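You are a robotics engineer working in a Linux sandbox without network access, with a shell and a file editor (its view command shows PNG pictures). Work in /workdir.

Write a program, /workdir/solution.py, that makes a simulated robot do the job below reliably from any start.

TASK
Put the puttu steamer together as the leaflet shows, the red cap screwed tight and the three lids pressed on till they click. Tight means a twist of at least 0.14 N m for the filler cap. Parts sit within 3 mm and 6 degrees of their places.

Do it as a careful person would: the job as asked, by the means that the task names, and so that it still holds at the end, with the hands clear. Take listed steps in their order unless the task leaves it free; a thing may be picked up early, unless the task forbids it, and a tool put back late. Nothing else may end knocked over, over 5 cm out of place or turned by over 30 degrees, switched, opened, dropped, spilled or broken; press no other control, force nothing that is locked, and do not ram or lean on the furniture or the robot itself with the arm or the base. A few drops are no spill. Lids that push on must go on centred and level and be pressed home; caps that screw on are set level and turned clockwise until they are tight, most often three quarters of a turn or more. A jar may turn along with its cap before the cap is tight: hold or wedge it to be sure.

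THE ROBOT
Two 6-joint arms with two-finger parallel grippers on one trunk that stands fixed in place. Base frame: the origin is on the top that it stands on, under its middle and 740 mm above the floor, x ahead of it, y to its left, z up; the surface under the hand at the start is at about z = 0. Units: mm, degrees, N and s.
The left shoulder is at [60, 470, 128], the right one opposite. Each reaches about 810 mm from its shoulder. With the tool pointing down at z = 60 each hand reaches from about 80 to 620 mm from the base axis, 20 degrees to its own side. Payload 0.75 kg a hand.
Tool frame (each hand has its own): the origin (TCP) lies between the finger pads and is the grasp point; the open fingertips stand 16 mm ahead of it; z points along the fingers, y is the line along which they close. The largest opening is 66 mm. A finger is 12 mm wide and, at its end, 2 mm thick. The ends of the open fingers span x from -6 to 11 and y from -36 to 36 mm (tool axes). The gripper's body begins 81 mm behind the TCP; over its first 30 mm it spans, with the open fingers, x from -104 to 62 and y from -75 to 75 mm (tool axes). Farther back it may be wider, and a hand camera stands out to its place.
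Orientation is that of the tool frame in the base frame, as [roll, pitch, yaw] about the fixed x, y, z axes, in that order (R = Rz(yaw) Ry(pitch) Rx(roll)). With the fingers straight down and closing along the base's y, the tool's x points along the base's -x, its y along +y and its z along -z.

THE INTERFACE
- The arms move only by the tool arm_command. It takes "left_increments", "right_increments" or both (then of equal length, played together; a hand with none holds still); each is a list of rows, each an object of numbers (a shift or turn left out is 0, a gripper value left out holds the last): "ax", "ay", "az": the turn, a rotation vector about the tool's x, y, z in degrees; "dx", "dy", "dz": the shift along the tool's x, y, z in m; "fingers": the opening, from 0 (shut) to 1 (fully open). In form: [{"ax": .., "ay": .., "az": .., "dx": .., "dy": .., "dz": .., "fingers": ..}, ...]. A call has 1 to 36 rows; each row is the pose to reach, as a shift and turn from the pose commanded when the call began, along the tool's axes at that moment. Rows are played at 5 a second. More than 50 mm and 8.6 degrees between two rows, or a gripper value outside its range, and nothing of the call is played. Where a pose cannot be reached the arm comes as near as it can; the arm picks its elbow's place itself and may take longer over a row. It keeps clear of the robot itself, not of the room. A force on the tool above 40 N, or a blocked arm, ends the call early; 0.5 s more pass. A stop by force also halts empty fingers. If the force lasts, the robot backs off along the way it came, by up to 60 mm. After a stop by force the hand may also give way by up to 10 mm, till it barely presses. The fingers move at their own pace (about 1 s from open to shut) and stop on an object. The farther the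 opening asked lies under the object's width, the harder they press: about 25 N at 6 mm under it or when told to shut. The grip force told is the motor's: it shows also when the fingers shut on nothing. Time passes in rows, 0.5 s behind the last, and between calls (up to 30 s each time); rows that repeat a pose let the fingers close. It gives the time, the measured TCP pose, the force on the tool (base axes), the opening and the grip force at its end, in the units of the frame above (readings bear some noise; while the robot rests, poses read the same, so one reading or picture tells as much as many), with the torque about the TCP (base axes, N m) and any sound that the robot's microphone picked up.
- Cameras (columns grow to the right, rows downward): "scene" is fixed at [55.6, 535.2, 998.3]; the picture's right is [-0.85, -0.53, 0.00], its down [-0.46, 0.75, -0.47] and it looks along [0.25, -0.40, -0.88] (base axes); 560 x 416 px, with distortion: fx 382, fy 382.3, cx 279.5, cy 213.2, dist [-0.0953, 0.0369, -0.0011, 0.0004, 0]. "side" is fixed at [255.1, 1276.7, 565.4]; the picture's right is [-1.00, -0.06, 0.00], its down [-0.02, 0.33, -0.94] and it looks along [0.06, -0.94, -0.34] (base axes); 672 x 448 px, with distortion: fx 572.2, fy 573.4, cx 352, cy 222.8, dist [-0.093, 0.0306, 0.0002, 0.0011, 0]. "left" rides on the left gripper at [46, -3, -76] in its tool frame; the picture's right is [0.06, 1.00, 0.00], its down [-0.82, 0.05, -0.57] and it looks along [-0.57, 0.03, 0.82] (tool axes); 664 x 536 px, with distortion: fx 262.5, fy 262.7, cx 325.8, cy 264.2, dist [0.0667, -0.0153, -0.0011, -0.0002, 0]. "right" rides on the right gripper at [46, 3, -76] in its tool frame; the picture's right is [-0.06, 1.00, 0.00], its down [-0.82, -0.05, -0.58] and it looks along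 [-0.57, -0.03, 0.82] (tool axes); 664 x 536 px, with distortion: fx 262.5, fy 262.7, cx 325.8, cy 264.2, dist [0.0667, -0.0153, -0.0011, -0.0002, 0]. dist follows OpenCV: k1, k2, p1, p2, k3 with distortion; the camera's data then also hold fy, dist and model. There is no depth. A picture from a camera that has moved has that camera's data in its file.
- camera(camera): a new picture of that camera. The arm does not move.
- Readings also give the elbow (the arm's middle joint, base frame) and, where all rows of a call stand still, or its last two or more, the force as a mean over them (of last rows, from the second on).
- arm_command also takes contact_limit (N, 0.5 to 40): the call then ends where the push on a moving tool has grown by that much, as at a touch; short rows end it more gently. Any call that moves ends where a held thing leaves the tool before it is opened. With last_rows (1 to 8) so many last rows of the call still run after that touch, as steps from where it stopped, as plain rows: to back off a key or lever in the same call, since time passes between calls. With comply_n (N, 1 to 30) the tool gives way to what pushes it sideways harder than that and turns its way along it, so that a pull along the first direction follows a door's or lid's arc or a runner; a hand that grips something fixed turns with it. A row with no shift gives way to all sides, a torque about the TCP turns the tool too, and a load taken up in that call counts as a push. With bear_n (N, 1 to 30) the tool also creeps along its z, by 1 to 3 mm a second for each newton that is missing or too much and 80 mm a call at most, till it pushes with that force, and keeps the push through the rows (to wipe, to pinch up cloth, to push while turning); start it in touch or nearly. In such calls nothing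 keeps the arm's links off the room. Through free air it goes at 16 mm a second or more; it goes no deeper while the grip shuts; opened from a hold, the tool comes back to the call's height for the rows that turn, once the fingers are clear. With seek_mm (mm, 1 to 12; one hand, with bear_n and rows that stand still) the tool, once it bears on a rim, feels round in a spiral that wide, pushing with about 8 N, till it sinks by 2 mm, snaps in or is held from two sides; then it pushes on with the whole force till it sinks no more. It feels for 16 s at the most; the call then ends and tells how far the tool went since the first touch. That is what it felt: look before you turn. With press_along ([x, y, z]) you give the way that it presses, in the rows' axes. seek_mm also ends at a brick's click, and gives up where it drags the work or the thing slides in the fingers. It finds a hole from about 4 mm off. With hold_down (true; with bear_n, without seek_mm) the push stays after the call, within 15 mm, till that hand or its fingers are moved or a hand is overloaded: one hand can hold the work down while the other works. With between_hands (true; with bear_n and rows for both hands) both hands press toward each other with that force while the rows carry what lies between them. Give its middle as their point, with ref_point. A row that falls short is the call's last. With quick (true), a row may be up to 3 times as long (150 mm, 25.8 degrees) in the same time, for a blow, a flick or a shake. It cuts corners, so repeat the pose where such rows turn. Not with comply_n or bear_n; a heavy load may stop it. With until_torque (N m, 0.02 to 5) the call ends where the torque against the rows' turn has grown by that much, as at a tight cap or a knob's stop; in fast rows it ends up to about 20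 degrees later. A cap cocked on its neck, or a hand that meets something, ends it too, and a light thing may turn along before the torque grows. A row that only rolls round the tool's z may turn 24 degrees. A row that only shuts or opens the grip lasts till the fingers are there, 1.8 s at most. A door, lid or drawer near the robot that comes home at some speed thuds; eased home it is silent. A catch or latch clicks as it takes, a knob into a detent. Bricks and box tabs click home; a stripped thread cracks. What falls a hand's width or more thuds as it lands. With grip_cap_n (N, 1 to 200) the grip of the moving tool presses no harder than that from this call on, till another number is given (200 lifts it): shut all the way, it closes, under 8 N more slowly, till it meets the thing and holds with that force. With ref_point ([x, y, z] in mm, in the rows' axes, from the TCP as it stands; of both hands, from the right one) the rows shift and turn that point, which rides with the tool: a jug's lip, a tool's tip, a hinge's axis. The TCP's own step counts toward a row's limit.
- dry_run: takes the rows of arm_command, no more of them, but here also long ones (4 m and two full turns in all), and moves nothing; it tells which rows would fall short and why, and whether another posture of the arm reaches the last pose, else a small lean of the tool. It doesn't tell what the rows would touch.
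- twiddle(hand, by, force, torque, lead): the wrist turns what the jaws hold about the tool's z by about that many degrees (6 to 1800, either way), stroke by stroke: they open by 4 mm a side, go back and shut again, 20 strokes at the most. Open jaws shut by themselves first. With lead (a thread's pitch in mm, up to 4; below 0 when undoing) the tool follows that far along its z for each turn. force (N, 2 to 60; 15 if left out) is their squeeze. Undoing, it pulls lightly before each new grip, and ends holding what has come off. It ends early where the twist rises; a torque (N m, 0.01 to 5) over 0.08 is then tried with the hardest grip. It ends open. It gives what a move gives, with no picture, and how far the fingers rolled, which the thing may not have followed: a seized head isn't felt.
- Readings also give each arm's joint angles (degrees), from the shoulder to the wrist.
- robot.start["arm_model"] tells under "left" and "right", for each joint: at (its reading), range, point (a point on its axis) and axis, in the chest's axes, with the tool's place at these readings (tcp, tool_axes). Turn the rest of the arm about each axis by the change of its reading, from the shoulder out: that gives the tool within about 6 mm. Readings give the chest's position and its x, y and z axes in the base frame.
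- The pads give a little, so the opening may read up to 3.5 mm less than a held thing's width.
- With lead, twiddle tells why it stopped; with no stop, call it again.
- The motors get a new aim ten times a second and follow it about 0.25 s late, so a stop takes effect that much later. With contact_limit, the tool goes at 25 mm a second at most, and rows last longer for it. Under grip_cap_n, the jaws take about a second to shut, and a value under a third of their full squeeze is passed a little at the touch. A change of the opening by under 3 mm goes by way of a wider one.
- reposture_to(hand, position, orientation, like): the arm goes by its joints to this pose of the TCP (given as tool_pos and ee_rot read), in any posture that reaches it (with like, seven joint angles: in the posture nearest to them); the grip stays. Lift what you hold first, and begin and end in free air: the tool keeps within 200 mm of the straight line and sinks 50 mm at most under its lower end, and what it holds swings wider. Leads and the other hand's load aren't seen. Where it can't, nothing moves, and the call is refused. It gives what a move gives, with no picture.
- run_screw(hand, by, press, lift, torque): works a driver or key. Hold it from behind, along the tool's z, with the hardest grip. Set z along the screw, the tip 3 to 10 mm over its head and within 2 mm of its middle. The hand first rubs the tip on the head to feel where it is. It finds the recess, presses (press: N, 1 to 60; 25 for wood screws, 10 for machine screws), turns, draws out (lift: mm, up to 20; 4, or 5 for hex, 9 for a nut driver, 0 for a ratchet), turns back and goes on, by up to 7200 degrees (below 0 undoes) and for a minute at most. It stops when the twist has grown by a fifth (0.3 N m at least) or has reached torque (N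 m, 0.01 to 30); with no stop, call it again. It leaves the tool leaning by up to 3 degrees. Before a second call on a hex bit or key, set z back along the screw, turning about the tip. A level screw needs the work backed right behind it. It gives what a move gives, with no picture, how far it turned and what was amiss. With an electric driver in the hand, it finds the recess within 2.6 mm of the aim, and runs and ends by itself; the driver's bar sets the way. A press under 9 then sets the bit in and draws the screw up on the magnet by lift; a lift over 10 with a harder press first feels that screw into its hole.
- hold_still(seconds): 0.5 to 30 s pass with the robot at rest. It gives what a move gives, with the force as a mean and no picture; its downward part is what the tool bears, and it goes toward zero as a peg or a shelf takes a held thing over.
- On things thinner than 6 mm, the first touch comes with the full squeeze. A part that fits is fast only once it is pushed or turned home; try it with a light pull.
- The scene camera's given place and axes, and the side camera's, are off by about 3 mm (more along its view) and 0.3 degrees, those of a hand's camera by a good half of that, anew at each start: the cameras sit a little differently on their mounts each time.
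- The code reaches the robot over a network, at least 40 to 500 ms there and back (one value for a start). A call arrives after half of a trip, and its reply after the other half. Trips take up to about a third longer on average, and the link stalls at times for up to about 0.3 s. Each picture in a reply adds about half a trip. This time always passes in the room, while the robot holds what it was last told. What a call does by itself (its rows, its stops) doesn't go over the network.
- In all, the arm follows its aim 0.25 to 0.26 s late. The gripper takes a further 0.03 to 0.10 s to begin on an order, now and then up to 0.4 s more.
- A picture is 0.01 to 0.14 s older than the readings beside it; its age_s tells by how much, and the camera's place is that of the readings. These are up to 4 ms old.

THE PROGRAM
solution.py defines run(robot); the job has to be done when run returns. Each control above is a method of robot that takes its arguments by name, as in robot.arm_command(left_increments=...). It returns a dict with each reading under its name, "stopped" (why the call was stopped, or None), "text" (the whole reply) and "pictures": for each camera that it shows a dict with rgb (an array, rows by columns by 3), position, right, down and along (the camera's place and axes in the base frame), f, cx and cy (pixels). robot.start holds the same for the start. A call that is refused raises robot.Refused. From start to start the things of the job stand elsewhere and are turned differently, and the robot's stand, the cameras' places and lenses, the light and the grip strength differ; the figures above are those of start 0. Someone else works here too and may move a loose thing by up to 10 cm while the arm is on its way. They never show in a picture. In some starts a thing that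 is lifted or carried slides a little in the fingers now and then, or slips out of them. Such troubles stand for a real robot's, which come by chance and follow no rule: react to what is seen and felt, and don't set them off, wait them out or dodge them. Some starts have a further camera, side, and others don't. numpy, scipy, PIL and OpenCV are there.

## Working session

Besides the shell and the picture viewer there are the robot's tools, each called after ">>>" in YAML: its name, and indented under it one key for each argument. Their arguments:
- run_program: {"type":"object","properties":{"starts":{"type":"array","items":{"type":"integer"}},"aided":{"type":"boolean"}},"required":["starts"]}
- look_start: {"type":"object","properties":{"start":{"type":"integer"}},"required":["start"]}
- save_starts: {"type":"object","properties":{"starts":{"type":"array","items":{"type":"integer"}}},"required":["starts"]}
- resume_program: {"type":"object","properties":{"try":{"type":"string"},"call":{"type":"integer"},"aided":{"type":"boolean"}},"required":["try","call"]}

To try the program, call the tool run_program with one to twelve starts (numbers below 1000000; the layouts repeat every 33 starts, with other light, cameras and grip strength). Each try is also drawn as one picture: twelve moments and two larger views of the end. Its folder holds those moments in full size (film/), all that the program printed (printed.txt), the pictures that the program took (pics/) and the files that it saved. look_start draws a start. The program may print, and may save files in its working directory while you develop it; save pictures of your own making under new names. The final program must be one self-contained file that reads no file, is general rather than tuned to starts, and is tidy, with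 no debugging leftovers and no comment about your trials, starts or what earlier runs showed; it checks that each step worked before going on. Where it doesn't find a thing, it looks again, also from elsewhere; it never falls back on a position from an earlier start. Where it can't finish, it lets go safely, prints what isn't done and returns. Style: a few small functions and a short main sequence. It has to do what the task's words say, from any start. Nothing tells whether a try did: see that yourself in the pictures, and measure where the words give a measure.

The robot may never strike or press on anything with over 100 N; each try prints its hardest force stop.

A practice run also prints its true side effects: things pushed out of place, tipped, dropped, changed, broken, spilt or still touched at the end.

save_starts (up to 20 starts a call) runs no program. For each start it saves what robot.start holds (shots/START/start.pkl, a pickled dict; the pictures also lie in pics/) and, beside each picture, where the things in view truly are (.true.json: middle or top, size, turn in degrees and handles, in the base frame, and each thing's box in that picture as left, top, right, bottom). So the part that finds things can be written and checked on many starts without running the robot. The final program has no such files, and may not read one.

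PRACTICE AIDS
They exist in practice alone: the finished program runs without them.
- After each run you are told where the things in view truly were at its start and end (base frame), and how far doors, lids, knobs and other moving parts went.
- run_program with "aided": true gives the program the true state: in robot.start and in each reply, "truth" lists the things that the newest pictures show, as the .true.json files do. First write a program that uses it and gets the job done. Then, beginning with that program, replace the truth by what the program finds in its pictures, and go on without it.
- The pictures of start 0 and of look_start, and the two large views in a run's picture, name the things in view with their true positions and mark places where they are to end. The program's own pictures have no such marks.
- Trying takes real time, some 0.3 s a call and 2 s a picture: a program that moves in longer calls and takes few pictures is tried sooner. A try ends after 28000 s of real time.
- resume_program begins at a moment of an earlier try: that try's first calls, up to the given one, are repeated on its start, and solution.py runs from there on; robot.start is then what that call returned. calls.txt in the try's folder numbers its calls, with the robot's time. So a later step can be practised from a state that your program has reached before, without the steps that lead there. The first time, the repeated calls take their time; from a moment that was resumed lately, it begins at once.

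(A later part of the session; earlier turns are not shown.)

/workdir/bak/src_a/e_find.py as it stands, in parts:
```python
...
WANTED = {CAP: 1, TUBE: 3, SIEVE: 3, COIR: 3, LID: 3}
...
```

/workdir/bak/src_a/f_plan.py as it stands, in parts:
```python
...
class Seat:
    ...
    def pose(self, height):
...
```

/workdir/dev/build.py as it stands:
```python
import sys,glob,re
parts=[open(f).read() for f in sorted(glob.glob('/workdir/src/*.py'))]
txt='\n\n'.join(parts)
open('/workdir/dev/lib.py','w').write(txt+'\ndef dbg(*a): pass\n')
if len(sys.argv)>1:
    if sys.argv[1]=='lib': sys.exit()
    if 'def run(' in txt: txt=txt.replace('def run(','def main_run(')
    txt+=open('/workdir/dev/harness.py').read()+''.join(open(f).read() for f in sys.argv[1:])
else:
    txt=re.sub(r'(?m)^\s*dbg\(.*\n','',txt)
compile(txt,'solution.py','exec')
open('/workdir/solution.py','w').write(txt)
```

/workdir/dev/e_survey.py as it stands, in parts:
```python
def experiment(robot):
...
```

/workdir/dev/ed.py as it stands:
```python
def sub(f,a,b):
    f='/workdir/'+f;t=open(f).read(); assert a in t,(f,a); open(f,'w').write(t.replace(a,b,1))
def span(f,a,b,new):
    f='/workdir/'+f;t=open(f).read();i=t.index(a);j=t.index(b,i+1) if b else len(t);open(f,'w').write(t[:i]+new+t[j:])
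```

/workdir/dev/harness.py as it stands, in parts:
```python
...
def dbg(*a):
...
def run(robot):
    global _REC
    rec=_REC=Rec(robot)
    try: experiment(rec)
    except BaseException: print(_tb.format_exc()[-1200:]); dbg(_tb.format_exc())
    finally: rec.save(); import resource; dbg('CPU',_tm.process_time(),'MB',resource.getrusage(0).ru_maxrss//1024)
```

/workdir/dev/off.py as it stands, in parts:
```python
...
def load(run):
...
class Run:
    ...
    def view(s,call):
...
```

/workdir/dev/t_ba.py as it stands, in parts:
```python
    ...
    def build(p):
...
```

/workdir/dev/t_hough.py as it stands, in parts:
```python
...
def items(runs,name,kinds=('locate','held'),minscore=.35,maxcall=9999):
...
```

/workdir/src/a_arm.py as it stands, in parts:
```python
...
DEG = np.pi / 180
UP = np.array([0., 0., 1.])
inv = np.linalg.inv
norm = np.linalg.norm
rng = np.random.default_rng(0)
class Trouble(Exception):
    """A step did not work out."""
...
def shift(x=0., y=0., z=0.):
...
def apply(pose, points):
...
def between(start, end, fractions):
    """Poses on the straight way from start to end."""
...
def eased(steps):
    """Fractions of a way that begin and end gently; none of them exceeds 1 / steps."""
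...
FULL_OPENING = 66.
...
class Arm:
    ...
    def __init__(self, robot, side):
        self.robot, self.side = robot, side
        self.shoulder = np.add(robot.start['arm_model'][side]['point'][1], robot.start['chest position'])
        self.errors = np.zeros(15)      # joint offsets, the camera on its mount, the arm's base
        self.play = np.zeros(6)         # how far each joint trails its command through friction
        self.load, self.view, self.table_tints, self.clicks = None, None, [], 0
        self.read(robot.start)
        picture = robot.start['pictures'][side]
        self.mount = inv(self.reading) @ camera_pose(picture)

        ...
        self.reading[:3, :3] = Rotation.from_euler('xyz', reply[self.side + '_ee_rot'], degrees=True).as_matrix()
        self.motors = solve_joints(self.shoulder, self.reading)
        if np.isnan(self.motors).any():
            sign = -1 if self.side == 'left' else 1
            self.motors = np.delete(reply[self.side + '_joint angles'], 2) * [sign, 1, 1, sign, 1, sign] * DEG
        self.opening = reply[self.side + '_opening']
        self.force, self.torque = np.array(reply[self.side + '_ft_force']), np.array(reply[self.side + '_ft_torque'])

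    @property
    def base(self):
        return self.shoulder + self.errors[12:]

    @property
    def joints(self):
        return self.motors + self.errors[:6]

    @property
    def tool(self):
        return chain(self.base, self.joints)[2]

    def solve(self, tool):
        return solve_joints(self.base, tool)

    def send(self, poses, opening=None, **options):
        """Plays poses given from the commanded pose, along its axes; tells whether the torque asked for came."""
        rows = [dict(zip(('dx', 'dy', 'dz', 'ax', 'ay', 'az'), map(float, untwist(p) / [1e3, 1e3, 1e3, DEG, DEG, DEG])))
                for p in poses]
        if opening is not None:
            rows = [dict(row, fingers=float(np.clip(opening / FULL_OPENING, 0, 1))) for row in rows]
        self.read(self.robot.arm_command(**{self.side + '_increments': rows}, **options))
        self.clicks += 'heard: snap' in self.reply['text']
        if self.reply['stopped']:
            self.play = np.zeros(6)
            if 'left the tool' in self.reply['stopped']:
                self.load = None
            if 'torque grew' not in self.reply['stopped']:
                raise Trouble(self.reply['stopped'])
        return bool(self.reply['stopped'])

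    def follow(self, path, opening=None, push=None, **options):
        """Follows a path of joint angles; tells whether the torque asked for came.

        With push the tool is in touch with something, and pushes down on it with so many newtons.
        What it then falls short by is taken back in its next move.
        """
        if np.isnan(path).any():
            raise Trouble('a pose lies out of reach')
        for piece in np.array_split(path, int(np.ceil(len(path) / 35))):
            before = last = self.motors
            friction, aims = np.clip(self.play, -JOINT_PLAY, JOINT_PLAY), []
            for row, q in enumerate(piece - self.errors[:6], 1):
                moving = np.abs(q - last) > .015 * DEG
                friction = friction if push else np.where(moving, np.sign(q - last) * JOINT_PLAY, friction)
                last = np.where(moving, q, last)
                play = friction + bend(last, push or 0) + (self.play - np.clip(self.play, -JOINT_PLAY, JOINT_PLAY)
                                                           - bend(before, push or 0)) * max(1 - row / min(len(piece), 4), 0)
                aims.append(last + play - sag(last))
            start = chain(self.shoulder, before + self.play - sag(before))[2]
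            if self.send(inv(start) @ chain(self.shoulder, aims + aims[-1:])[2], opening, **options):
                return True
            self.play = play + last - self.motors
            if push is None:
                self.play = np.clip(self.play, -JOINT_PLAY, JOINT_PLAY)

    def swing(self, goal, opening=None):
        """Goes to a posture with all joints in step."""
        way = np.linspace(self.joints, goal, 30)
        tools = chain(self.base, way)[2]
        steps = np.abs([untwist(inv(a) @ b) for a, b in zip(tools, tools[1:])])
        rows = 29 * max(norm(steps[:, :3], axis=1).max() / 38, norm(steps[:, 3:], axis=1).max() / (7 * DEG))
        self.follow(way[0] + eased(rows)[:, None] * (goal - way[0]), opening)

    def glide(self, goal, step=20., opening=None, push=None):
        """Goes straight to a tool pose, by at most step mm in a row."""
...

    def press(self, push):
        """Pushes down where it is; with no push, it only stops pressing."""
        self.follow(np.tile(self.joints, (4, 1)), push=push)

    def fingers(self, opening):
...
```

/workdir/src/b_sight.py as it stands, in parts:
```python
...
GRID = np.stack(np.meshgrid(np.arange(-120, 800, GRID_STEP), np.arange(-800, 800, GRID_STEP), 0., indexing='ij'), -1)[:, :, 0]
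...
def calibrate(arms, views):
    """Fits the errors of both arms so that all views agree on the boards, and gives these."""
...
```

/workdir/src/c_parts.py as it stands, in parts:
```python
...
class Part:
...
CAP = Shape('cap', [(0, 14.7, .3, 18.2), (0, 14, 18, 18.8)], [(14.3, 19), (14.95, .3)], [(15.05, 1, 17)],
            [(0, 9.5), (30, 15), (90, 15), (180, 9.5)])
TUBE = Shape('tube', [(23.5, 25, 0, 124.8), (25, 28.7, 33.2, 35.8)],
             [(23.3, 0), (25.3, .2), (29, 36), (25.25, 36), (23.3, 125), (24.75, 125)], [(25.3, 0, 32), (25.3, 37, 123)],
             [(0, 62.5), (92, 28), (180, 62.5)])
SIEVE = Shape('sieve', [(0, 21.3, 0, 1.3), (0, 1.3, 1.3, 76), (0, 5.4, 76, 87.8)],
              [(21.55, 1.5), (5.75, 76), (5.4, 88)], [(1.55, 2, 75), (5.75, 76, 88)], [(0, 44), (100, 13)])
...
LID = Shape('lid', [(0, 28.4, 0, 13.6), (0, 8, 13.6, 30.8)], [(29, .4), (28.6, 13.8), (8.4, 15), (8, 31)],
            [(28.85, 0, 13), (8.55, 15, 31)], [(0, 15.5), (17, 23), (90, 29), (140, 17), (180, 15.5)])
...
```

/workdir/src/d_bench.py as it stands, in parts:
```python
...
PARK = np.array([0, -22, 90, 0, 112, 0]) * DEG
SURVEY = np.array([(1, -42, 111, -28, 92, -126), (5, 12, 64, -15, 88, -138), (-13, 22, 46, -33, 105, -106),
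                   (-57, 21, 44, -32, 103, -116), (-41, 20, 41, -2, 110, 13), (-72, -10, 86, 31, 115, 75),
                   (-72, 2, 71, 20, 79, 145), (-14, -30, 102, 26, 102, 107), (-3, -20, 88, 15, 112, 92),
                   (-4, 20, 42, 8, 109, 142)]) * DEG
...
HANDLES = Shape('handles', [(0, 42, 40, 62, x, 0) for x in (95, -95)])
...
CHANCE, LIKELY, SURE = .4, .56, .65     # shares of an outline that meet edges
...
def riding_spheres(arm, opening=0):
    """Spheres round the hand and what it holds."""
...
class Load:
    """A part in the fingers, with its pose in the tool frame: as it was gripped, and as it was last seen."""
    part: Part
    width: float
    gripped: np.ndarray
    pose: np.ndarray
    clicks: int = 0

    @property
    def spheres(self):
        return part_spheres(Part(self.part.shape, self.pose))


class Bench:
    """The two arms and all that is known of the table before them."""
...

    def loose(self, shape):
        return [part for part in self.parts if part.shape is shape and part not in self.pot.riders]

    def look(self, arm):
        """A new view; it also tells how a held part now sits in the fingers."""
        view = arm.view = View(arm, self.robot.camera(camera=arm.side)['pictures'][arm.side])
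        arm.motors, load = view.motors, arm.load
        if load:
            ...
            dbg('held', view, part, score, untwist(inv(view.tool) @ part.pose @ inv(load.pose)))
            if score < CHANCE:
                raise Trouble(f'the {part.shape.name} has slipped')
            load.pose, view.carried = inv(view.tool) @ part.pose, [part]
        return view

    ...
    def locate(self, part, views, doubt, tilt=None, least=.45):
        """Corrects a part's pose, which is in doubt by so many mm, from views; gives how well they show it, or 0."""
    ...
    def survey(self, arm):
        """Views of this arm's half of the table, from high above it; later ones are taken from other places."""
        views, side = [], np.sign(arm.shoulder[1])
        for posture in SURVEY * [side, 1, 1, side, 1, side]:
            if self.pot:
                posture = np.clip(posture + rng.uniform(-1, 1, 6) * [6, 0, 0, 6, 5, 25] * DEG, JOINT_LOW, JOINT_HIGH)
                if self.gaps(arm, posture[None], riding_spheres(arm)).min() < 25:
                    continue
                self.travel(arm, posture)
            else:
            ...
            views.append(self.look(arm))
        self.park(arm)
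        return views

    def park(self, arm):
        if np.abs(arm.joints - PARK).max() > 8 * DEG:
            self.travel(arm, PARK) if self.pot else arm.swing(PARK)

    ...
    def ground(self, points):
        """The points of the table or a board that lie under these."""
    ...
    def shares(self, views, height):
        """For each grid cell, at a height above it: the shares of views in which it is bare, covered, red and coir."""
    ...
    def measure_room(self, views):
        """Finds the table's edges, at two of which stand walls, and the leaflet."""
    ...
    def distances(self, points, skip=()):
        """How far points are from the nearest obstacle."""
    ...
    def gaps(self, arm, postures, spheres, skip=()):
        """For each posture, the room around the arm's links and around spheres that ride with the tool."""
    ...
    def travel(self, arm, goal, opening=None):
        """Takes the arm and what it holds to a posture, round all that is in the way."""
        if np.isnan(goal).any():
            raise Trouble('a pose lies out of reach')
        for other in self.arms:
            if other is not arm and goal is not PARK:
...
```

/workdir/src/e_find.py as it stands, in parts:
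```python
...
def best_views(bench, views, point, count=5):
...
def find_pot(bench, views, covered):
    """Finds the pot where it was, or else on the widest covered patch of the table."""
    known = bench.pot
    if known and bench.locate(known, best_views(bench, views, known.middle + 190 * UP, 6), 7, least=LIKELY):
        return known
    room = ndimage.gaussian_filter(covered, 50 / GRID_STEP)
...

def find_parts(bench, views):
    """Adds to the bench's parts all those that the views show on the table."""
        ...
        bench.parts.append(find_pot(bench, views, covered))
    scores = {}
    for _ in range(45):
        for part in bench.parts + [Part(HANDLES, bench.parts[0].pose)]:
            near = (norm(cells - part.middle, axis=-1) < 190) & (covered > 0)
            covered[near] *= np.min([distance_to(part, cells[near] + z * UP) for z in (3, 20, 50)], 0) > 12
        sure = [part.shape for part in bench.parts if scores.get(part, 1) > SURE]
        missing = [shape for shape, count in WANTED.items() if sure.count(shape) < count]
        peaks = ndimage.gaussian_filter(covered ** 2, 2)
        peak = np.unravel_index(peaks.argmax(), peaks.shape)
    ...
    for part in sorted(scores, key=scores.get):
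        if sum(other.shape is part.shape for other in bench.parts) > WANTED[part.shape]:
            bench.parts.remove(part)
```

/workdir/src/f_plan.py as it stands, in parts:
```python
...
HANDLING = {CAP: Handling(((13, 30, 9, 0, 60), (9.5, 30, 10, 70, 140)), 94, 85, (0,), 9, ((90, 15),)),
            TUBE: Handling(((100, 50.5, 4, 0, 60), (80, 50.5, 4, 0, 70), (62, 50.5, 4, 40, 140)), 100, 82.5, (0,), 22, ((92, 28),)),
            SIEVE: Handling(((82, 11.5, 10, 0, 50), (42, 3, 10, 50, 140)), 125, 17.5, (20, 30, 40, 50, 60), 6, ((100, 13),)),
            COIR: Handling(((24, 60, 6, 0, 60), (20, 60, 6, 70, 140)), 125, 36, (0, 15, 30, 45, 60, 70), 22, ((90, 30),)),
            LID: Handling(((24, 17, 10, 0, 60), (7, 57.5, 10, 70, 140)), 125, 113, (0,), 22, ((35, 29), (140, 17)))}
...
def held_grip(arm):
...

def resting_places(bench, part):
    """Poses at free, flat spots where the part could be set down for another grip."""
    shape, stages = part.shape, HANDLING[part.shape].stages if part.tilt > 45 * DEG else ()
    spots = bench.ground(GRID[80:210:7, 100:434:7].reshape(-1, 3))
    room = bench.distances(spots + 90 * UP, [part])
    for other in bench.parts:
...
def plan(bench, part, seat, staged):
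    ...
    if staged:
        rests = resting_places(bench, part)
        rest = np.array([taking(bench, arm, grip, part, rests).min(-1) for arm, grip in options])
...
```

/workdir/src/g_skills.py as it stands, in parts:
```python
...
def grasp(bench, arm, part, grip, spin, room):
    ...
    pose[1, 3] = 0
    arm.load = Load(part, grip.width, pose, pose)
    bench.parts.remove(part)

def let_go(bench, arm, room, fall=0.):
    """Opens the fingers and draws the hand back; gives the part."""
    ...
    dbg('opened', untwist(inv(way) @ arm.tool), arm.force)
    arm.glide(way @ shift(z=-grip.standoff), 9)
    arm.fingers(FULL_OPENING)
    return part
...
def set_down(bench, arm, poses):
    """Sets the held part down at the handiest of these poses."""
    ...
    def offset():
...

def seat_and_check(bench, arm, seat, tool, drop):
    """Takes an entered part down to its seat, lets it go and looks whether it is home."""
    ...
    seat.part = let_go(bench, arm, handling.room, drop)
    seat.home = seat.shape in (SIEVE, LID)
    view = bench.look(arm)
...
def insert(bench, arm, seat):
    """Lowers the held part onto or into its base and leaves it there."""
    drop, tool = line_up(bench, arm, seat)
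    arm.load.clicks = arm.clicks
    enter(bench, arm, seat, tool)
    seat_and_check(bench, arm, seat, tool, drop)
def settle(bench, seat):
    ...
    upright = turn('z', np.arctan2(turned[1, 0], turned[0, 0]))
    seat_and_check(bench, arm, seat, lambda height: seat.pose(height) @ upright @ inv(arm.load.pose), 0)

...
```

```bash
cd /workdir; python3 - <<'E'
import sys;sys.path.insert(0,'dev')
from ed import *
sub('src/d_bench.py',"    clicks: int = 0\n","    seen: bool = True\n")
sub('src/a_arm.py',"self.table_tints, self.clicks = None, None, [], 0","self.table_tints, self.clicked = None, None, [], False")
span('src/a_arm.py',"        self.clicks +=","    def follow","""        self.clicked |= 'heard: snap' in self.reply['text']
        stopped = self.reply['stopped']
        if stopped:
            self.play = np.zeros(6)
        if self.load and self.opening < self.load.width - 5:
            self.load = None
            raise Trouble('a part has slipped from the fingers')
        if stopped and not options:
            raise Trouble(stopped)
        return bool(stopped)

""")
span('src/d_bench.py',"            if score < CHANCE:","        return view","""            if score > CHANCE:
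                load.pose = inv(view.tool) @ part.pose
            elif load.seen:
                load.seen = False
                raise Trouble(f'the {part.shape.name} has shifted in the fingers')
            view.carried = [Part(part.shape, view.tool @ load.pose)]
""")
span('src/g_skills.py','def seat_and_check','    seat.home = seat.shape in','''def bring_home(bench, arm, seat, tool, drop=0):
    """Takes an entered part down to its seat, lets it go and looks whether it is home."""
    handling, seat.part = HANDLING[seat.shape], arm.load.part
    if seat.shape is LID:
        for push in (10, 16, 24):
            if not arm.clicked:
                arm.glide(tool(handling.seat), 3, push=push)
                dbg('down', push, seat.offset(arm.tool @ arm.load.pose), arm.force)
        if not arm.clicked:
            seat.part = None
            raise Trouble('the lid does not click')
    else:
        arm.glide(tool(handling.seat + (drop or -3)), 8, push=0)
        dbg('down', seat.offset(arm.tool @ arm.load.pose), arm.force)
    let_go(bench, arm, handling.room, drop)
''')
sub('src/g_skills.py',"    arm.load.clicks = arm.clicks\n","")
sub('src/g_skills.py',"    seat_and_check(bench, arm, seat, tool, drop)","    bring_home(bench, arm, seat, tool, drop)")
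sub('src/g_skills.py',"    seat_and_check(bench, arm, seat, lambda height: seat.pose(height) @ upright @ inv(arm.load.pose), 0)","    bring_home(bench, arm, seat, lambda height: seat.pose(height) @ upright @ inv(arm.load.pose))")
sub('src/g_skills.py',"    arm.load = Load(part, grip.width, pose, pose)\n","    arm.load, arm.clicked = Load(part, grip.width, pose, pose), False\n")
sub('src/g_skills.py',"""    arm.glide(way @ shift(z=-grip.standoff), 9)
""","""    arm.draw_back(way @ shift(z=-grip.standoff))
""")
sub('src/a_arm.py',"    def press(self","""    def draw_back(self, goal):
        \"\"\"Goes straight towards a tool pose, as far as the arm reaches.\"\"\"
        path = self.solve(between(self.tool, goal, eased(norm(goal[:3, 3] - self.tool[:3, 3]) / 9)))
        reached = np.cumprod(~np.isnan(path).any(1)) > 0
        if reached.any():
            self.follow(path[reached])

    def press(self""")
span('src/e_find.py','def find_parts','    scores = {}','''def shown(bench, views, part, least):
    """Tells whether the views show a part on the steamer, and corrects its pose."""
    top = apply(part.pose, UP[None] * (part.shape.height + 20))[0]
    return bench.locate(part, best_views(bench, views, top), 2.5, 4 if part.shape is TUBE else 1, least)


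def check_seats(bench, views):
    """Forgets the parts that are no longer in their seats."""
    for seat in bench.seats:
        if seat.part and (seat.shape is TUBE or not seat.home) and not shown(bench, views, seat.part, .5):
            seat.part, seat.home = None, False
    bench.parts = [bench.pot, *bench.pot.riders]


def search_seats(bench, views):
    """Looks for missing parts in the empty seats, into which they may have fallen."""
    for seat in bench.seats:
        part = Part(seat.shape, seat.pose(HANDLING[seat.shape].seat + 1))
        if seat.shape in bench.missing and not seat.part and shown(bench, views, part, LIKELY):
            seat.part, seat.home = part, seat.shape is SIEVE
            bench.parts.append(part)


def find_parts(bench, views):
    """Finds the pot and the parts, on it and on the table."""
    _, covered, red, coir = np.max([bench.shares(views, height) for height in (5, 20)], 0)
    covered = np.maximum(covered, np.minimum(bench.shares(views, TUBE.height)[1], 2.5 * covered))
    bench.parts = []
    covered *= (bench.distances(GRID + 36 * UP) > 22) & (GRID[..., 0] > bench.near + 15) & (GRID[..., 1] < bench.left - 15)
    bench.pot = find_pot(bench, views, covered)
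    bench.parts = [bench.pot, *bench.pot.riders]
    check_seats(bench, views)
    search_table(bench, views, covered, red, coir)
    search_seats(bench, views)


def search_table(bench, views, covered, red, coir):
    """Tries the covered spots one after the other, until all parts are found."""
    cells = bench.ground(GRID)
''')
sub('src/e_find.py',"Part(HANDLES, bench.parts[0].pose)","Part(HANDLES, bench.pot.pose)")
sub('src/e_find.py',"""    known = bench.pot
""","""    known = bench.pot
    bench.parts = known.riders if known else []
""")
sub('src/d_bench.py',"    def loose(self","""    @property
    def missing(self):
        found = [part.shape for part in self.parts + [arm.load.part for arm in self.arms if arm.load and arm.load.seen]]
        return [shape for shape, count in WANTED.items() if found.count(shape) < count]

    def loose(self""")
sub('src/e_find.py',"""        sure = [part.shape for part in bench.parts if scores.get(part, 1) > SURE]
        missing = [shape for shape, count in WANTED.items() if sure.count(shape) < count]
""","""        sure = [part.shape for part in bench.parts + bench.carried if scores.get(part, 1) > SURE]
        missing = [shape for shape, count in WANTED.items() if sure.count(shape) < count]
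""")
sub('src/e_find.py',"for other in bench.parts) > WANTED","for other in bench.parts + bench.carried) > WANTED")
sub('src/d_bench.py',"""    @property
    def missing(self):
        found = [part.shape for part in self.parts + [arm.load.part for arm in self.arms if arm.load and arm.load.seen]]
""","""    @property
    def carried(self):
        return [arm.load.part for arm in self.arms if arm.load and arm.load.seen]

    @property
    def missing(self):
        found = [part.shape for part in self.parts + self.carried]
""")
E
cat > src/h_main.py <<'E'
# ---------------------------------------------------------------- the job

def clear_hands(bench):
    """Takes both hands up and away from wherever a step has left them."""
    for arm in sorted(bench.arms, key=lambda arm: arm.tool[2, 3]):
        if arm.load and arm.load.part in bench.pot.riders:
            let_go(bench, arm, HANDLING[arm.load.part.shape].room)
        elif arm.load:
            arm.draw_back(shift(z=np.clip(260 - (arm.tool @ arm.load.pose)[2, 3], 1, 60)) @ arm.tool)
        elif bench.pot and arm.opening < FULL_OPENING - 4:
            arm.fingers(arm.opening + 8)
            arm.draw_back(arm.tool @ shift(z=-50))
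        if not arm.load:
            arm.fingers(FULL_OPENING)
        bench.park(arm)


def take_stock(bench):
    """Looks over the whole table and finds the parts; looks again from elsewhere if some are missing."""
    for _ in range(2):
        views = [view for arm in bench.arms for view in bench.survey(arm)]
        if not bench.pot:
            bench.boards = calibrate(bench.arms, views)
            bench.measure_room(views)
        find_parts(bench, views)
        dbg('== stock', [shape.name for shape in bench.missing], [(seat.shape.name, seat.home) for seat in bench.seats if seat.part])
        if not bench.missing:
            break


def put_aside(bench):
    """Sets down what a hand still holds."""
    for arm in bench.arms:
        if arm.load:
            held = Part(arm.load.part.shape, arm.tool @ arm.load.pose)
            set_down(bench, arm, resting_places(bench, held, HANDLING[held.shape].stages if abs(held_grip(arm).lean) > 55 * DEG else ()))


def unfinished(bench):
    return [seat for seat in bench.seats if not seat.home or seat.shape is TUBE and seat.part.tilt > 4.5 * DEG]


def assemble(bench):
    """Works through the seats in the leaflet's order, the one farthest from the loose parts first."""
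    for _ in range(60):
        seats = unfinished(bench)
        if not seats:
            return
        supply = np.mean([part.middle for part in bench.loose(seats[0].shape) or [bench.pot]], 0)
        seat = max((seat for seat in seats if seat.shape is seats[0].shape),
                   key=lambda seat: (seat.part is not None, norm(seat.pose(0)[:3, 3] - supply)))
        step = fill if not seat.part else tighten if seat.shape is CAP else settle
        step(bench, seat)
    raise Trouble('there is no headway')


def finish(bench):
    """Leaves the hands empty and clear, and tells what is not done."""
    for step in (clear_hands, put_aside, clear_hands):
        try:
            step(bench)
        except (Trouble, bench.robot.Refused) as trouble:
            print('While finishing:', trouble)
    done = Counter(seat.shape for seat in bench.seats if seat not in unfinished(bench)) if bench.pot else Counter()
    left = [f'{count - done[shape]} x {shape.name}' for shape, count in WANTED.items() if done[shape] < count]
    print('Not done: ' + ', '.join(left) if left else 'The steamer is put together.')


def run(robot):
    bench = Bench(robot)
    for _ in range(12):
        try:
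            clear_hands(bench)
            take_stock(bench)
            put_aside(bench)
            assemble(bench)
            break
        except (Trouble, robot.Refused) as trouble:
            print('Looking again:', trouble)
            dbg('== TROUBLE', str(trouble))
    finish(bench)
E
python3 - <<'E'
import sys;sys.path.insert(0,'/workdir/dev')
from ed import *
sub('src/f_plan.py',"def resting_places(bench, part):","def resting_places(bench, part, stages):")
sub('src/f_plan.py',"""    shape, stages = part.shape, HANDLING[part.shape].stages if part.tilt > 45 * DEG else ()
    spots = bench.ground(GRID[80:210:7, 100:434:7].reshape(-1, 3))
""","""    shape, spots = part.shape, bench.ground(GRID[80:210:7, 100:434:7].reshape(-1, 3))
""")
sub('src/f_plan.py',"rests = resting_places(bench, part)","rests = resting_places(bench, part, HANDLING[part.shape].stages if part.tilt > 45 * DEG else ())")
sub('dev/harness.py',"try: experiment(rec)","try: globals().get('experiment',main_run)(rec)")
E
echo > dev/none.py; python3 dev/build.py dev/none.py; cd dev; python3 t_find.py 5; cat t_plan.py
```

```text
012_start5 11s spots 13 err 1.0 low [0.8, 0.8, 0.82] hi 0 [] []
from off import *
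import json,glob
def truth_bench(s):
    st=pickle.load(open(f'/workdir/shots/{s}/start.pkl','rb'));b=Bench(Fake(st));T={}
    for f in glob.glob(f'/workdir/shots/{s}/pics/000_*.true.json'):
        for t in json.load(open(f))['things']: T[(t['name'],tuple(t['centre']))]=t
    T=list(T.values())
    B=[t for t in T if 'board' in t['name']]
    b.boards=[(*t['centre'][:2],t['yaw']*DEG,-5) for t in B]
    if len(B)==1: b.boards.append((B[0]['centre'][0],B[0]['centre'][1]-600*np.sign(B[0]['centre'][1]),-90*DEG,-5))
    lf=[t for t in T if 'leaf' in t['name']]
    c=lf[0]['centre'] if lf else [b.boards[0][0]+275,np.mean([x[1] for x in b.boards])]
    b.leaflet=(c[0]-100,c[1],218);b.far=c[0]+98;b.right=min(x[1] for x in b.boards)-355;b.near=-50;b.left=750
    b.parts=true_parts(T)
    for p in b.parts:
        if p.t['tilt']>40:
            m=p.middle;bd=min(b.boards,key=lambda x:np.hypot(x[0]-m[0],x[1]-m[1]));d=m[:2]-bd[:2]
            yaw=(0 if d[0]>0 else np.pi) if abs(d[0])>abs(d[1]) else np.sign(d[1])*np.pi/2
            p.pose=shift(*m)@turn('z',yaw)@turn('y',p.t['tilt']*DEG)@shift(z=-p.shape.height/2)
        elif p.t['tilt']>3:
            m=p.middle;bd=min(b.boards,key=lambda x:np.hypot(x[0]-m[0],x[1]-m[1]));d=m[:2]-bd[:2]
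            yaw=(0 if d[0]>0 else np.pi) if abs(d[0])>abs(d[1]) else np.sign(d[1])*np.pi/2
            p.pose=shift(*m)@turn('z',yaw)@turn('y',p.t['tilt']*DEG)@shift(z=-p.shape.height/2)
    return b
def simulate(s):
    b=truth_bench(s);pot=[p for p in b.parts if p.shape is POT][0];out=[];tubes=[];t0=time.time()
    for shape in (CAP,TUBE,SIEVE,COIR,LID):
        seats=[Seat(CAP,pot)] if shape is CAP else [Seat(TUBE,pot,n) for n in NOZZLES] if shape is TUBE else [Seat(shape,t) for t in tubes]
        loose=[p for p in b.parts if p.shape is shape];side=b.arms[0 if shape in(TUBE,COIR) else 1]
        line=shape.name[:4]+':'
        for seat in sorted(seats,key=lambda s:-norm(s.pose(0)[:3,3]-side.base)):
            for hop in range(4):
                if not loose: break
                ways=[(plan(b,p,seat,False),p) for p in loose]
                if min(w[0][0] for w in ways)>7: ways=[(plan(b,p,seat,True),p) for p in loose]
                (c,arm,g,rest),p=min(ways,key=lambda w:w[0][0])
                line+=' %s%d/%d(%.1f)'%(arm.side[0].upper(),round(g.lean/DEG),round(apply(g.tool,np.array([[2.5,0,6]]))[0,2]),c)
                if not np.isfinite(c): line+='FAIL%s'%p.middle.round();rest=None
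                if rest is None:
                    f=fitting(b,arm,g,seat,[p]);d=HANDLING[shape].drops[f.min(1).argmin()]
                    if d: line+='d%d'%d
                    p.pose=seat.pose(HANDLING[shape].seat);loose.remove(p);line+=';'
                    if shape is TUBE: tubes.append(p)
                    break
                p.pose=rest;line+='>%s'%('lie' if rest[2,2]<.5 else 'up')
        out.append(line)
    print(s,'%.0fs'%(time.time()-t0),' | '.join(out),flush=True)
if __name__=='__main__':
    for s in sys.argv[1:]: simulate(int(s))
```

```bash
cd /workdir; python3 - <<'E'
import sys;sys.path.insert(0,'/workdir/dev')
from ed import *
span('src/d_bench.py',"        views, side = [], np.sign","        self.park(arm)\n        return views","""        views, side = [], np.sign(arm.shoulder[1])
        aside = rng.uniform([-8, 0, 0, -6, -5, -22], [0, 0, 0, 6, 5, 22], SURVEY.shape) * DEG * (arm.view is not None)
        for posture in (SURVEY + aside) * [side, 1, 1, side, 1, side]:
            if not self.pot or self.gaps(arm, posture[None], riding_spheres(arm)).min() > 25:
                self.travel(arm, posture)
                views.append(self.look(arm))
""")
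sub('src/d_bench.py',"            self.travel(arm, PARK) if self.pot else arm.swing(PARK)","            self.travel(arm, PARK)")
sub('src/d_bench.py',"""        if np.isnan(goal).any():
            raise Trouble('a pose lies out of reach')
""","""        if not self.pot or np.isnan(goal).any():
            return arm.swing(goal)
""")
sub('src/a_arm.py','''        """Goes to a posture with all joints in step."""
''','''        """Goes to a posture with all joints in step."""
        if np.isnan(goal).any():
            raise Trouble('a pose lies out of reach')
''')
E
python3 dev/build.py dev/none.py
```

```text
(no output)
```

>>> run_program:
  starts: [0,6,8,12,14,17]
  aided: true

```text
start 0: the program ran to its end; ended at 1052 s after 528 calls; force stops 0; side effects: none; picture: runs/013_start0/film.png
truly, at the start (base frame, mm): puttu steamer middle [324.0, -46.0, 50.0], turned 162.0 degrees; puttu tube middle [377.0, 431.0, 63.0], turned 50.0 degrees; stemmed sieve middle [294.0, -336.0, 56.0], turned -153.0 degrees; coir grip middle [232.0, 405.0, 28.0], turned -43.0 degrees; puttu tube middle [438.0, 142.0, 75.0], turned -165.0 degrees; stemmed sieve middle [303.0, -527.0, 44.0], turned -105.0 degrees; coir grip middle [365.0, 255.0, 32.0], turned -70.0 degrees; puttu tube middle [675.0, 263.0, 28.0], turned -92.0 degrees; stemmed sieve middle [406.0, -262.0, 56.0], turned 156.0 degrees; coir grip middle [196.0, 164.0, 27.0], turned 34.0 degrees; filler cap middle [220.0, -373.0, 22.0], turned 179.0 degrees; vented lid middle [307.0, -453.0, 28.0], turned -95.0 degrees; vented lid middle [552.0, -344.0, 16.0], turned -149.0 degrees; vented lid middle [408.0, -527.0, 22.0], turned 39.0 degrees; tube board middle [372.0, 255.0, 6.0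], turned -90.0 degrees; steamer leaflet middle [647.0, -62.0, 133.0], turned -89.0 degrees
truly, at the end (base frame, mm): puttu steamer middle [321.0, -51.0, 50.0], turned 163.0 degrees; puttu tube middle [285.0, -13.0, 145.0], turned -7.0 degrees; stemmed sieve middle [371.0, -40.0, 144.0], turned -134.0 degrees; coir grip middle [286.0, -13.0, 138.0], turned 128.0 degrees; puttu tube middle [306.0, -101.0, 145.0], turned 168.0 degrees; stemmed sieve middle [306.0, -101.0, 144.0], turned -28.0 degrees; coir grip middle [371.0, -39.0, 138.0], turned -159.0 degrees; puttu tube middle [372.0, -39.0, 145.0], turned -32.0 degrees; stemmed sieve middle [285.0, -13.0, 144.0], turned -171.0 degrees; coir grip middle [307.0, -101.0, 138.0], turned -4.0 degrees; filler cap middle [321.0, -51.0, 92.0], turned -163.0 degrees; vented lid middle [306.0, -101.0, 211.0], turned -44.0 degrees; vented lid middle [285.0, -13.0, 211.0], turned -92.0 degrees; vented lid middle [372.0, -39.0, 211.0], turned 135.0 degrees; sieve board middle [367.0, -354.0, 6.0], turned -89.0 degrees; tube board middle [372.0, 255.0, 6.0], turned -90.0 degrees
The steamer is put together.

start 6: the program ran to its end; ended at 952 s after 475 calls; force stops 0; side effects: none; picture: runs/013_start6/film.png
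truly, at the start (base frame, mm): puttu steamer middle [321.0, -30.0, 50.0], turned -89.0 degrees; puttu tube middle [18.0, 277.0, 28.0], turned -170.0 degrees; stemmed sieve middle [441.0, -432.0, 56.0], turned -93.0 degrees; coir grip middle [271.0, 401.0, 32.0], turned -109.0 degrees; puttu tube middle [193.0, 171.0, 75.0], turned -55.0 degrees; stemmed sieve middle [458.0, -325.0, 56.0], turned -52.0 degrees; coir grip middle [438.0, 364.0, 32.0], turned -103.0 degrees; puttu tube middle [184.0, 385.0, 75.0], turned 163.0 degrees; stemmed sieve middle [429.0, -532.0, 44.0], turned 100.0 degrees; coir grip middle [145.0, 49.0, 20.0], turned 101.0 degrees; filler cap middle [216.0, -380.0, 22.0], turned 136.0 degrees; vented lid middle [145.0, -44.0, 16.0], turned -81.0 degrees; vented lid middle [275.0, -516.0, 22.0], turned -128.0 degrees; vented lid middle [150.0, -201.0, 22.0], turned -118.0 degrees; tube board middle [306.0, 274.0, 6.0], turned -94.0 degrees; steamer leaflet middle [592.0, -45.0, 133.0], turned -90.0 degrees
truly, at the end (base frame, mm): puttu steamer middle [318.0, -38.0, 50.0], turned -92.0 degrees; puttu tube middle [293.0, 8.0, 145.0], turned 116.0 degrees; stemmed sieve middle [293.0, 7.0, 144.0], turned -39.0 degrees; coir grip middle [293.0, 8.0, 138.0], turned -51.0 degrees; puttu tube middle [290.0, -83.0, 145.0], turned -68.0 degrees; stemmed sieve middle [290.0, -83.0, 144.0], turned -15.0 degrees; coir grip middle [370.0, -40.0, 138.0], turned -176.0 degrees; puttu tube middle [370.0, -40.0, 145.0], turned 1.0 degrees; stemmed sieve middle [370.0, -41.0, 144.0], turned 159.0 degrees; coir grip middle [290.0, -83.0, 138.0], turned 77.0 degrees; filler cap middle [318.0, -38.0, 92.0], turned 149.0 degrees; vented lid middle [293.0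, 8.0, 211.0], turned -63.0 degrees; vented lid middle [290.0, -83.0, 211.0], turned -38.0 degrees; vented lid middle [370.0, -40.0, 211.0], turned 150.0 degrees; sieve board middle [322.0, -345.0, 6.0], turned -90.0 degrees; tube board middle [306.0, 274.0, 6.0], turned -94.0 degrees
The steamer is put together.

start 8: the program ran to its end; ended at 805 s after 319 calls; force stops 0; side effects: puttu sieve is still touched; picture: runs/013_start8/film.png
truly, at the start (base frame, mm): puttu steamer middle [372.0, 5.0, 50.0], turned -90.0 degrees; puttu tube middle [363.0, 375.0, 75.0], turned 117.0 degrees; stemmed sieve middle [512.0, -281.0, 56.0], turned -170.0 degrees; coir grip middle [310.0, 486.0, 20.0], turned 88.0 degrees; puttu tube middle [387.0, 201.0, 75.0], turned -99.0 degrees; stemmed sieve middle [415.0, -246.0, 56.0], turned 14.0 degrees; coir grip middle [207.0, 382.0, 32.0], turned 55.0 degrees; puttu tube middle [221.0, 91.0, 63.0], turned -16.0 degrees; stemmed sieve middle [500.0, -455.0, 44.0], turned 28.0 degrees; coir grip middle [466.0, 222.0, 32.0], turned -1.0 degrees; filler cap middle [501.0, -358.0, 22.0], turned -24.0 degrees; vented lid middle [349.0, -440.0, 25.0], turned 90.0 degrees; vented lid middle [172.0, -312.0, 16.0], turned -166.0 degrees; vented lid middle [266.0, -350.0, 28.0], turned -154.0 degrees; tube board middle [358.0, 302.0, 6.0], turned -89.0 degrees; sieve board middle [361.0, -287.0, 6.0], turned -90.0 degrees
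truly, at the end (base frame, mm): puttu steamer middle [361.0, 22.0, 50.0], turned -105.0 degrees; puttu tube middle [325.0, -14.0, 145.0], turned 72.0 degrees; stemmed sieve middle [348.0, 76.0, 273.0], turned -154.0 degrees; coir grip middle [310.0, 486.0, 20.0], turned 88.0 degrees; puttu tube middle [411.0, 9.0, 145.0], turned -134.0 degrees; stemmed sieve middle [415.0, -246.0, 56.0], turned 14.0 degrees; coir grip middle [207.0, 382.0, 32.0], turned 55.0 degrees; puttu tube middle [348.0, 72.0, 145.0], turned 10.0 degrees; stemmed sieve middle [500.0, -455.0, 44.0], turned 28.0 degrees; coir grip middle [466.0, 222.0, 32.0], turned -1.0 degrees; filler cap middle [361.0, 22.0, 92.0], turned -4.0 degrees; vented lid middle [349.0, -441.0, 25.0], turned 90.0 degrees; vented lid middle [172.0, -312.0, 16.0], turned -166.0 degrees; vented lid middle [266.0, -350.0, 28.0], turned -154.0 degrees; steamer leaflet middle [637.0, 20.0, 133.0], turned -91.0 degrees; tube board middle [358.0, 302.0, 6.0], turned -89.0 degrees
Looking again: the pot is not where it was
solution.py:303: RuntimeWarning: invalid value encountered in cast
  cv2.fillPoly(mask, [np.int32(corners)], 1)
  r = _umath_linalg.det(a, signature=signature)
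^^^^^^^^^^^^^
  File "solution.py", line 1221, in line_up
    bench.locate(seat.base, views + [bench.look(arm)], 2)
                                     ~~~~~~~~~~^^^^^
  File "solution.py", line 718, in look
    dbg('held', view, part, score, untwist(inv(view.tool) @ part.pose @ inv(load.pose)))
                                   ~~~~~~~^^^^^^^^^^^^^^^^^^^^^^^^^^^^^^^^^^^^^^^^^^^^^
  File "solution.py", line 54, in untwist
    return np.r_[pose[:3, 3], Rotation.from_matrix(pose[:3, :3]).as_rotvec()]
                              ~~~~~~~~~~~~~~~~~~~~^^^^^^^^^^^^^^
  File "scipy/spatial/transform/_rotation.pyx", line 1159, in scipy.spatial.transform._rotation.Rotation.from_matrix
    u, s, vh = gufunc(a, signature=signature)
               ~~~~~~^^^^^^^^^^^^^^^^^^^^^^^^
    raise LinAlgError("SVD did not converge")
numpy.linalg.LinAlgError: SVD did not converge

start 12: the program ran to its end; ended at 1126 s after 510 calls; force stops 0; side effects: none; picture: runs/013_start12/film.png
truly, at the start (base frame, mm): puttu steamer middle [400.0, -76.0, 50.0], turned -86.0 degrees; puttu tube middle [363.0, 119.0, 75.0], turned 174.0 degrees; stemmed sieve middle [176.0, -248.0, 44.0], turned 7.0 degrees; coir grip middle [417.0, 418.0, 20.0], turned -33.0 degrees; puttu tube middle [295.0, 310.0, 75.0], turned -78.0 degrees; stemmed sieve middle [499.0, -411.0, 56.0], turned -69.0 degrees; coir grip middle [217.0, 250.0, 32.0], turned 6.0 degrees; puttu tube middle [668.0, 247.0, 28.0], turned -97.0 degrees; stemmed sieve middle [277.0, -418.0, 56.0], turned 87.0 degrees; coir grip middle [270.0, 129.0, 32.0], turned 60.0 degrees; filler cap middle [183.0, -118.0, 10.0], turned 7.0 degrees; vented lid middle [326.0, -501.0, 28.0], turned -10.0 degrees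; vented lid middle [539.0, -495.0, 24.0], turned 152.0 degrees; vented lid middle [226.0, -343.0, 28.0], turned 172.0 degrees; tube board middle [362.0, 230.0, 6.0], turned -87.0 degrees; steamer leaflet middle [642.0, -95.0, 133.0], turned -90.0 degrees
truly, at the end (base frame, mm): puttu steamer middle [398.0, -78.0, 50.0], turned -86.0 degrees; puttu tube middle [375.0, -125.0, 145.0], turned 159.0 degrees; stemmed sieve middle [449.0, -75.0, 144.0], turned 69.0 degrees; coir grip middle [369.0, -34.0, 138.0], turned -40.0 degrees; puttu tube middle [450.0, -75.0, 145.0], turned -13.0 degrees; stemmed sieve middle [368.0, -35.0, 144.0], turned -26.0 degrees; coir grip middle [451.0, -75.0, 138.0], turned 39.0 degrees; puttu tube middle [369.0, -35.0, 145.0], turned -90.0 degrees; stemmed sieve middle [375.0, -125.0, 144.0], turned 125.0 degrees; coir grip middle [375.0, -125.0, 138.0], turned 34.0 degrees; filler cap middle [398.0, -78.0, 92.0], turned -31.0 degrees; vented lid middle [450.0, -75.0, 211.0], turned 123.0 degrees; vented lid middle [369.0, -35.0, 211.0], turned -152.0 degrees; vented lid middle [375.0, -125.0, 211.0], turned -174.0 degrees; sieve board middle [372.0, -395.0, 6.0], turned -90.0 degrees; tube board middle [362.0, 230.0, 6.0], turned -87.0 degrees
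The steamer is put together.

start 14: the program ran to its end; ended at 1928 s after 758 calls; force stops 0; side effects: none; picture: runs/013_start14/film.png
truly, at the start (base frame, mm): puttu steamer middle [344.0, 55.0, 50.0], turned -88.0 degrees; puttu tube middle [552.0, 653.0, 28.0], turned -5.0 degrees; stemmed sieve middle [509.0, 3.0, 44.0], turned 2.0 degrees; coir grip middle [407.0, 511.0, 29.0], turned -29.0 degrees; puttu tube middle [94.0, 335.0, 28.0], turned -88.0 degrees; stemmed sieve middle [188.0, -67.0, 44.0], turned 133.0 degrees; coir grip middle [275.0, 453.0, 32.0], turned -38.0 degrees; puttu tube middle [320.0, 257.0, 75.0], turned -47.0 degrees; stemmed sieve middle [173.0, -192.0, 44.0], turned -126.0 degrees; coir grip middle [174.0, 76.0, 20.0], turned 85.0 degrees; filler cap middle [176.0, -277.0, 10.0], turned -117.0 degrees; vented lid middle [480.0, -298.0, 28.0], turned 28.0 degrees; vented lid middle [371.0, -419.0, 16.0], turned -5.0 degrees; vented lid middle [384.0, -291.0, 28.0], turned 108.0 degrees; tube board middle [372.0, 355.0, 6.0], turned -90.0 degrees; sieve board middle [372.0, -245.0, 6.0], turned -90.0 degrees
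truly, at the end (base frame, mm): puttu steamer middle [343.0, 56.0, 50.0], turned -89.0 degrees; puttu tube middle [396.0, 57.0, 145.0], turned -113.0 degrees; stemmed sieve middle [509.0, 3.0, 44.0], turned 2.0 degrees; coir grip middle [407.0, 511.0, 29.0], turned -29.0 degrees; puttu tube middle [94.0, 297.0, 28.0], turned 164.0 degrees; stemmed sieve middle [188.0, -67.0, 44.0], turned 133.0 degrees; coir grip middle [275.0, 453.0, 32.0], turned -38.0 degrees; puttu tube middle [318.0, 11.0, 145.0], turned -65.0 degrees; stemmed sieve middle [173.0, -192.0, 44.0], turned -126.0 degrees; coir grip middle [174.0, 76.0, 20.0], turned 85.0 degrees; filler cap middle [343.0, 56.0, 92.0], turned 111.0 degrees; vented lid middle [480.0, -298.0, 28.0], turned 28.0 degrees; vented lid middle [371.0, -419.0, 16.0], turned -5.0 degrees; vented lid middle [384.0, -291.0, 28.0], turned 108.0 degrees; tube board middle [372.0, 355.0, 6.0], turned -90.0 degrees; sieve board middle [372.0, -245.0, 6.0], turned -90.0 degrees
Looking again: the tube was missed
Looking again: the tube was missed
Looking again: the tube was missed
Looking again: the tube was missed
Looking again: the tube was missed
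Looking again: the tube was missed
Looking again: the tube was missed
Looking again: the tube was missed
Looking again: the tube was missed
Looking again: the tube was missed
Looking again: the tube has shifted in the fingers
Looking again: a part has slipped from the fingers
Not done: 1 x tube, 3 x sieve, 3 x coir grip, 3 x lid

start 17: the program ran to its end; ended at 1550 s after 638 calls; force stops 0; side effects: none; picture: runs/013_start17/film.png
truly, at the start (base frame, mm): puttu steamer middle [421.0, 48.0, 50.0], turned -90.0 degrees; puttu tube middle [358.0, 532.0, 63.0], turned -38.0 degrees; stemmed sieve middle [602.0, -329.0, 13.0], turned -139.0 degrees; coir grip middle [415.0, 358.0, 32.0], turned -6.0 degrees; puttu tube middle [452.0, 530.0, 63.0], turned 124.0 degrees; stemmed sieve middle [136.0, -172.0, 13.0], turned 85.0 degrees; coir grip middle [225.0, 328.0, 32.0], turned -94.0 degrees; puttu tube middle [53.0, 112.0, 28.0], turned -32.0 degrees; stemmed sieve middle [612.0, -231.0, 13.0], turned -138.0 degrees; coir grip middle [167.0, 36.0, 20.0], turned 112.0 degrees; filler cap middle [471.0, -387.0, 22.0], turned 169.0 degrees; vented lid middle [260.0, -378.0, 28.0], turned -31.0 degrees; vented lid middle [366.0, -426.0, 16.0], turned 153.0 degrees; vented lid middle [416.0, -248.0, 28.0], turned 106.0 degrees; tube board middle [353.0, 345.0, 6.0], turned -90.0 degrees; sieve board middle [372.0, -245.0, 6.0], turned -90.0 degrees
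truly, at the end (base frame, mm): puttu steamer middle [411.0, 56.0, 50.0], turned -97.0 degrees; puttu tube middle [463.0, 49.0, 145.0], turned -116.0 degrees; stemmed sieve middle [463.0, 50.0, 144.0], turned 158.0 degrees; coir grip middle [380.0, 15.0, 138.0], turned -54.0 degrees; puttu tube middle [380.0, 14.0, 145.0], turned 49.0 degrees; stemmed sieve middle [391.0, 104.0, 144.0], turned 141.0 degrees; coir grip middle [391.0, 105.0, 138.0], turned -111.0 degrees; puttu tube middle [391.0, 104.0, 145.0], turned -21.0 degrees; stemmed sieve middle [380.0, 15.0, 144.0], turned -149.0 degrees; coir grip middle [464.0, 50.0, 138.0], turned 167.0 degrees; vented lid middle [380.0, 14.0, 211.0], turned 112.0 degrees; vented lid middle [463.0, 49.0, 211.0], turned -54.0 degrees; vented lid middle [391.0, 104.0, 211.0], turned -122.0 degrees; tube board middle [353.0, 345.0, 6.0], turned -90.0 degrees; sieve board middle [372.0, -245.0, 6.0], turned -90.0 degrees
The steamer is put together.
```

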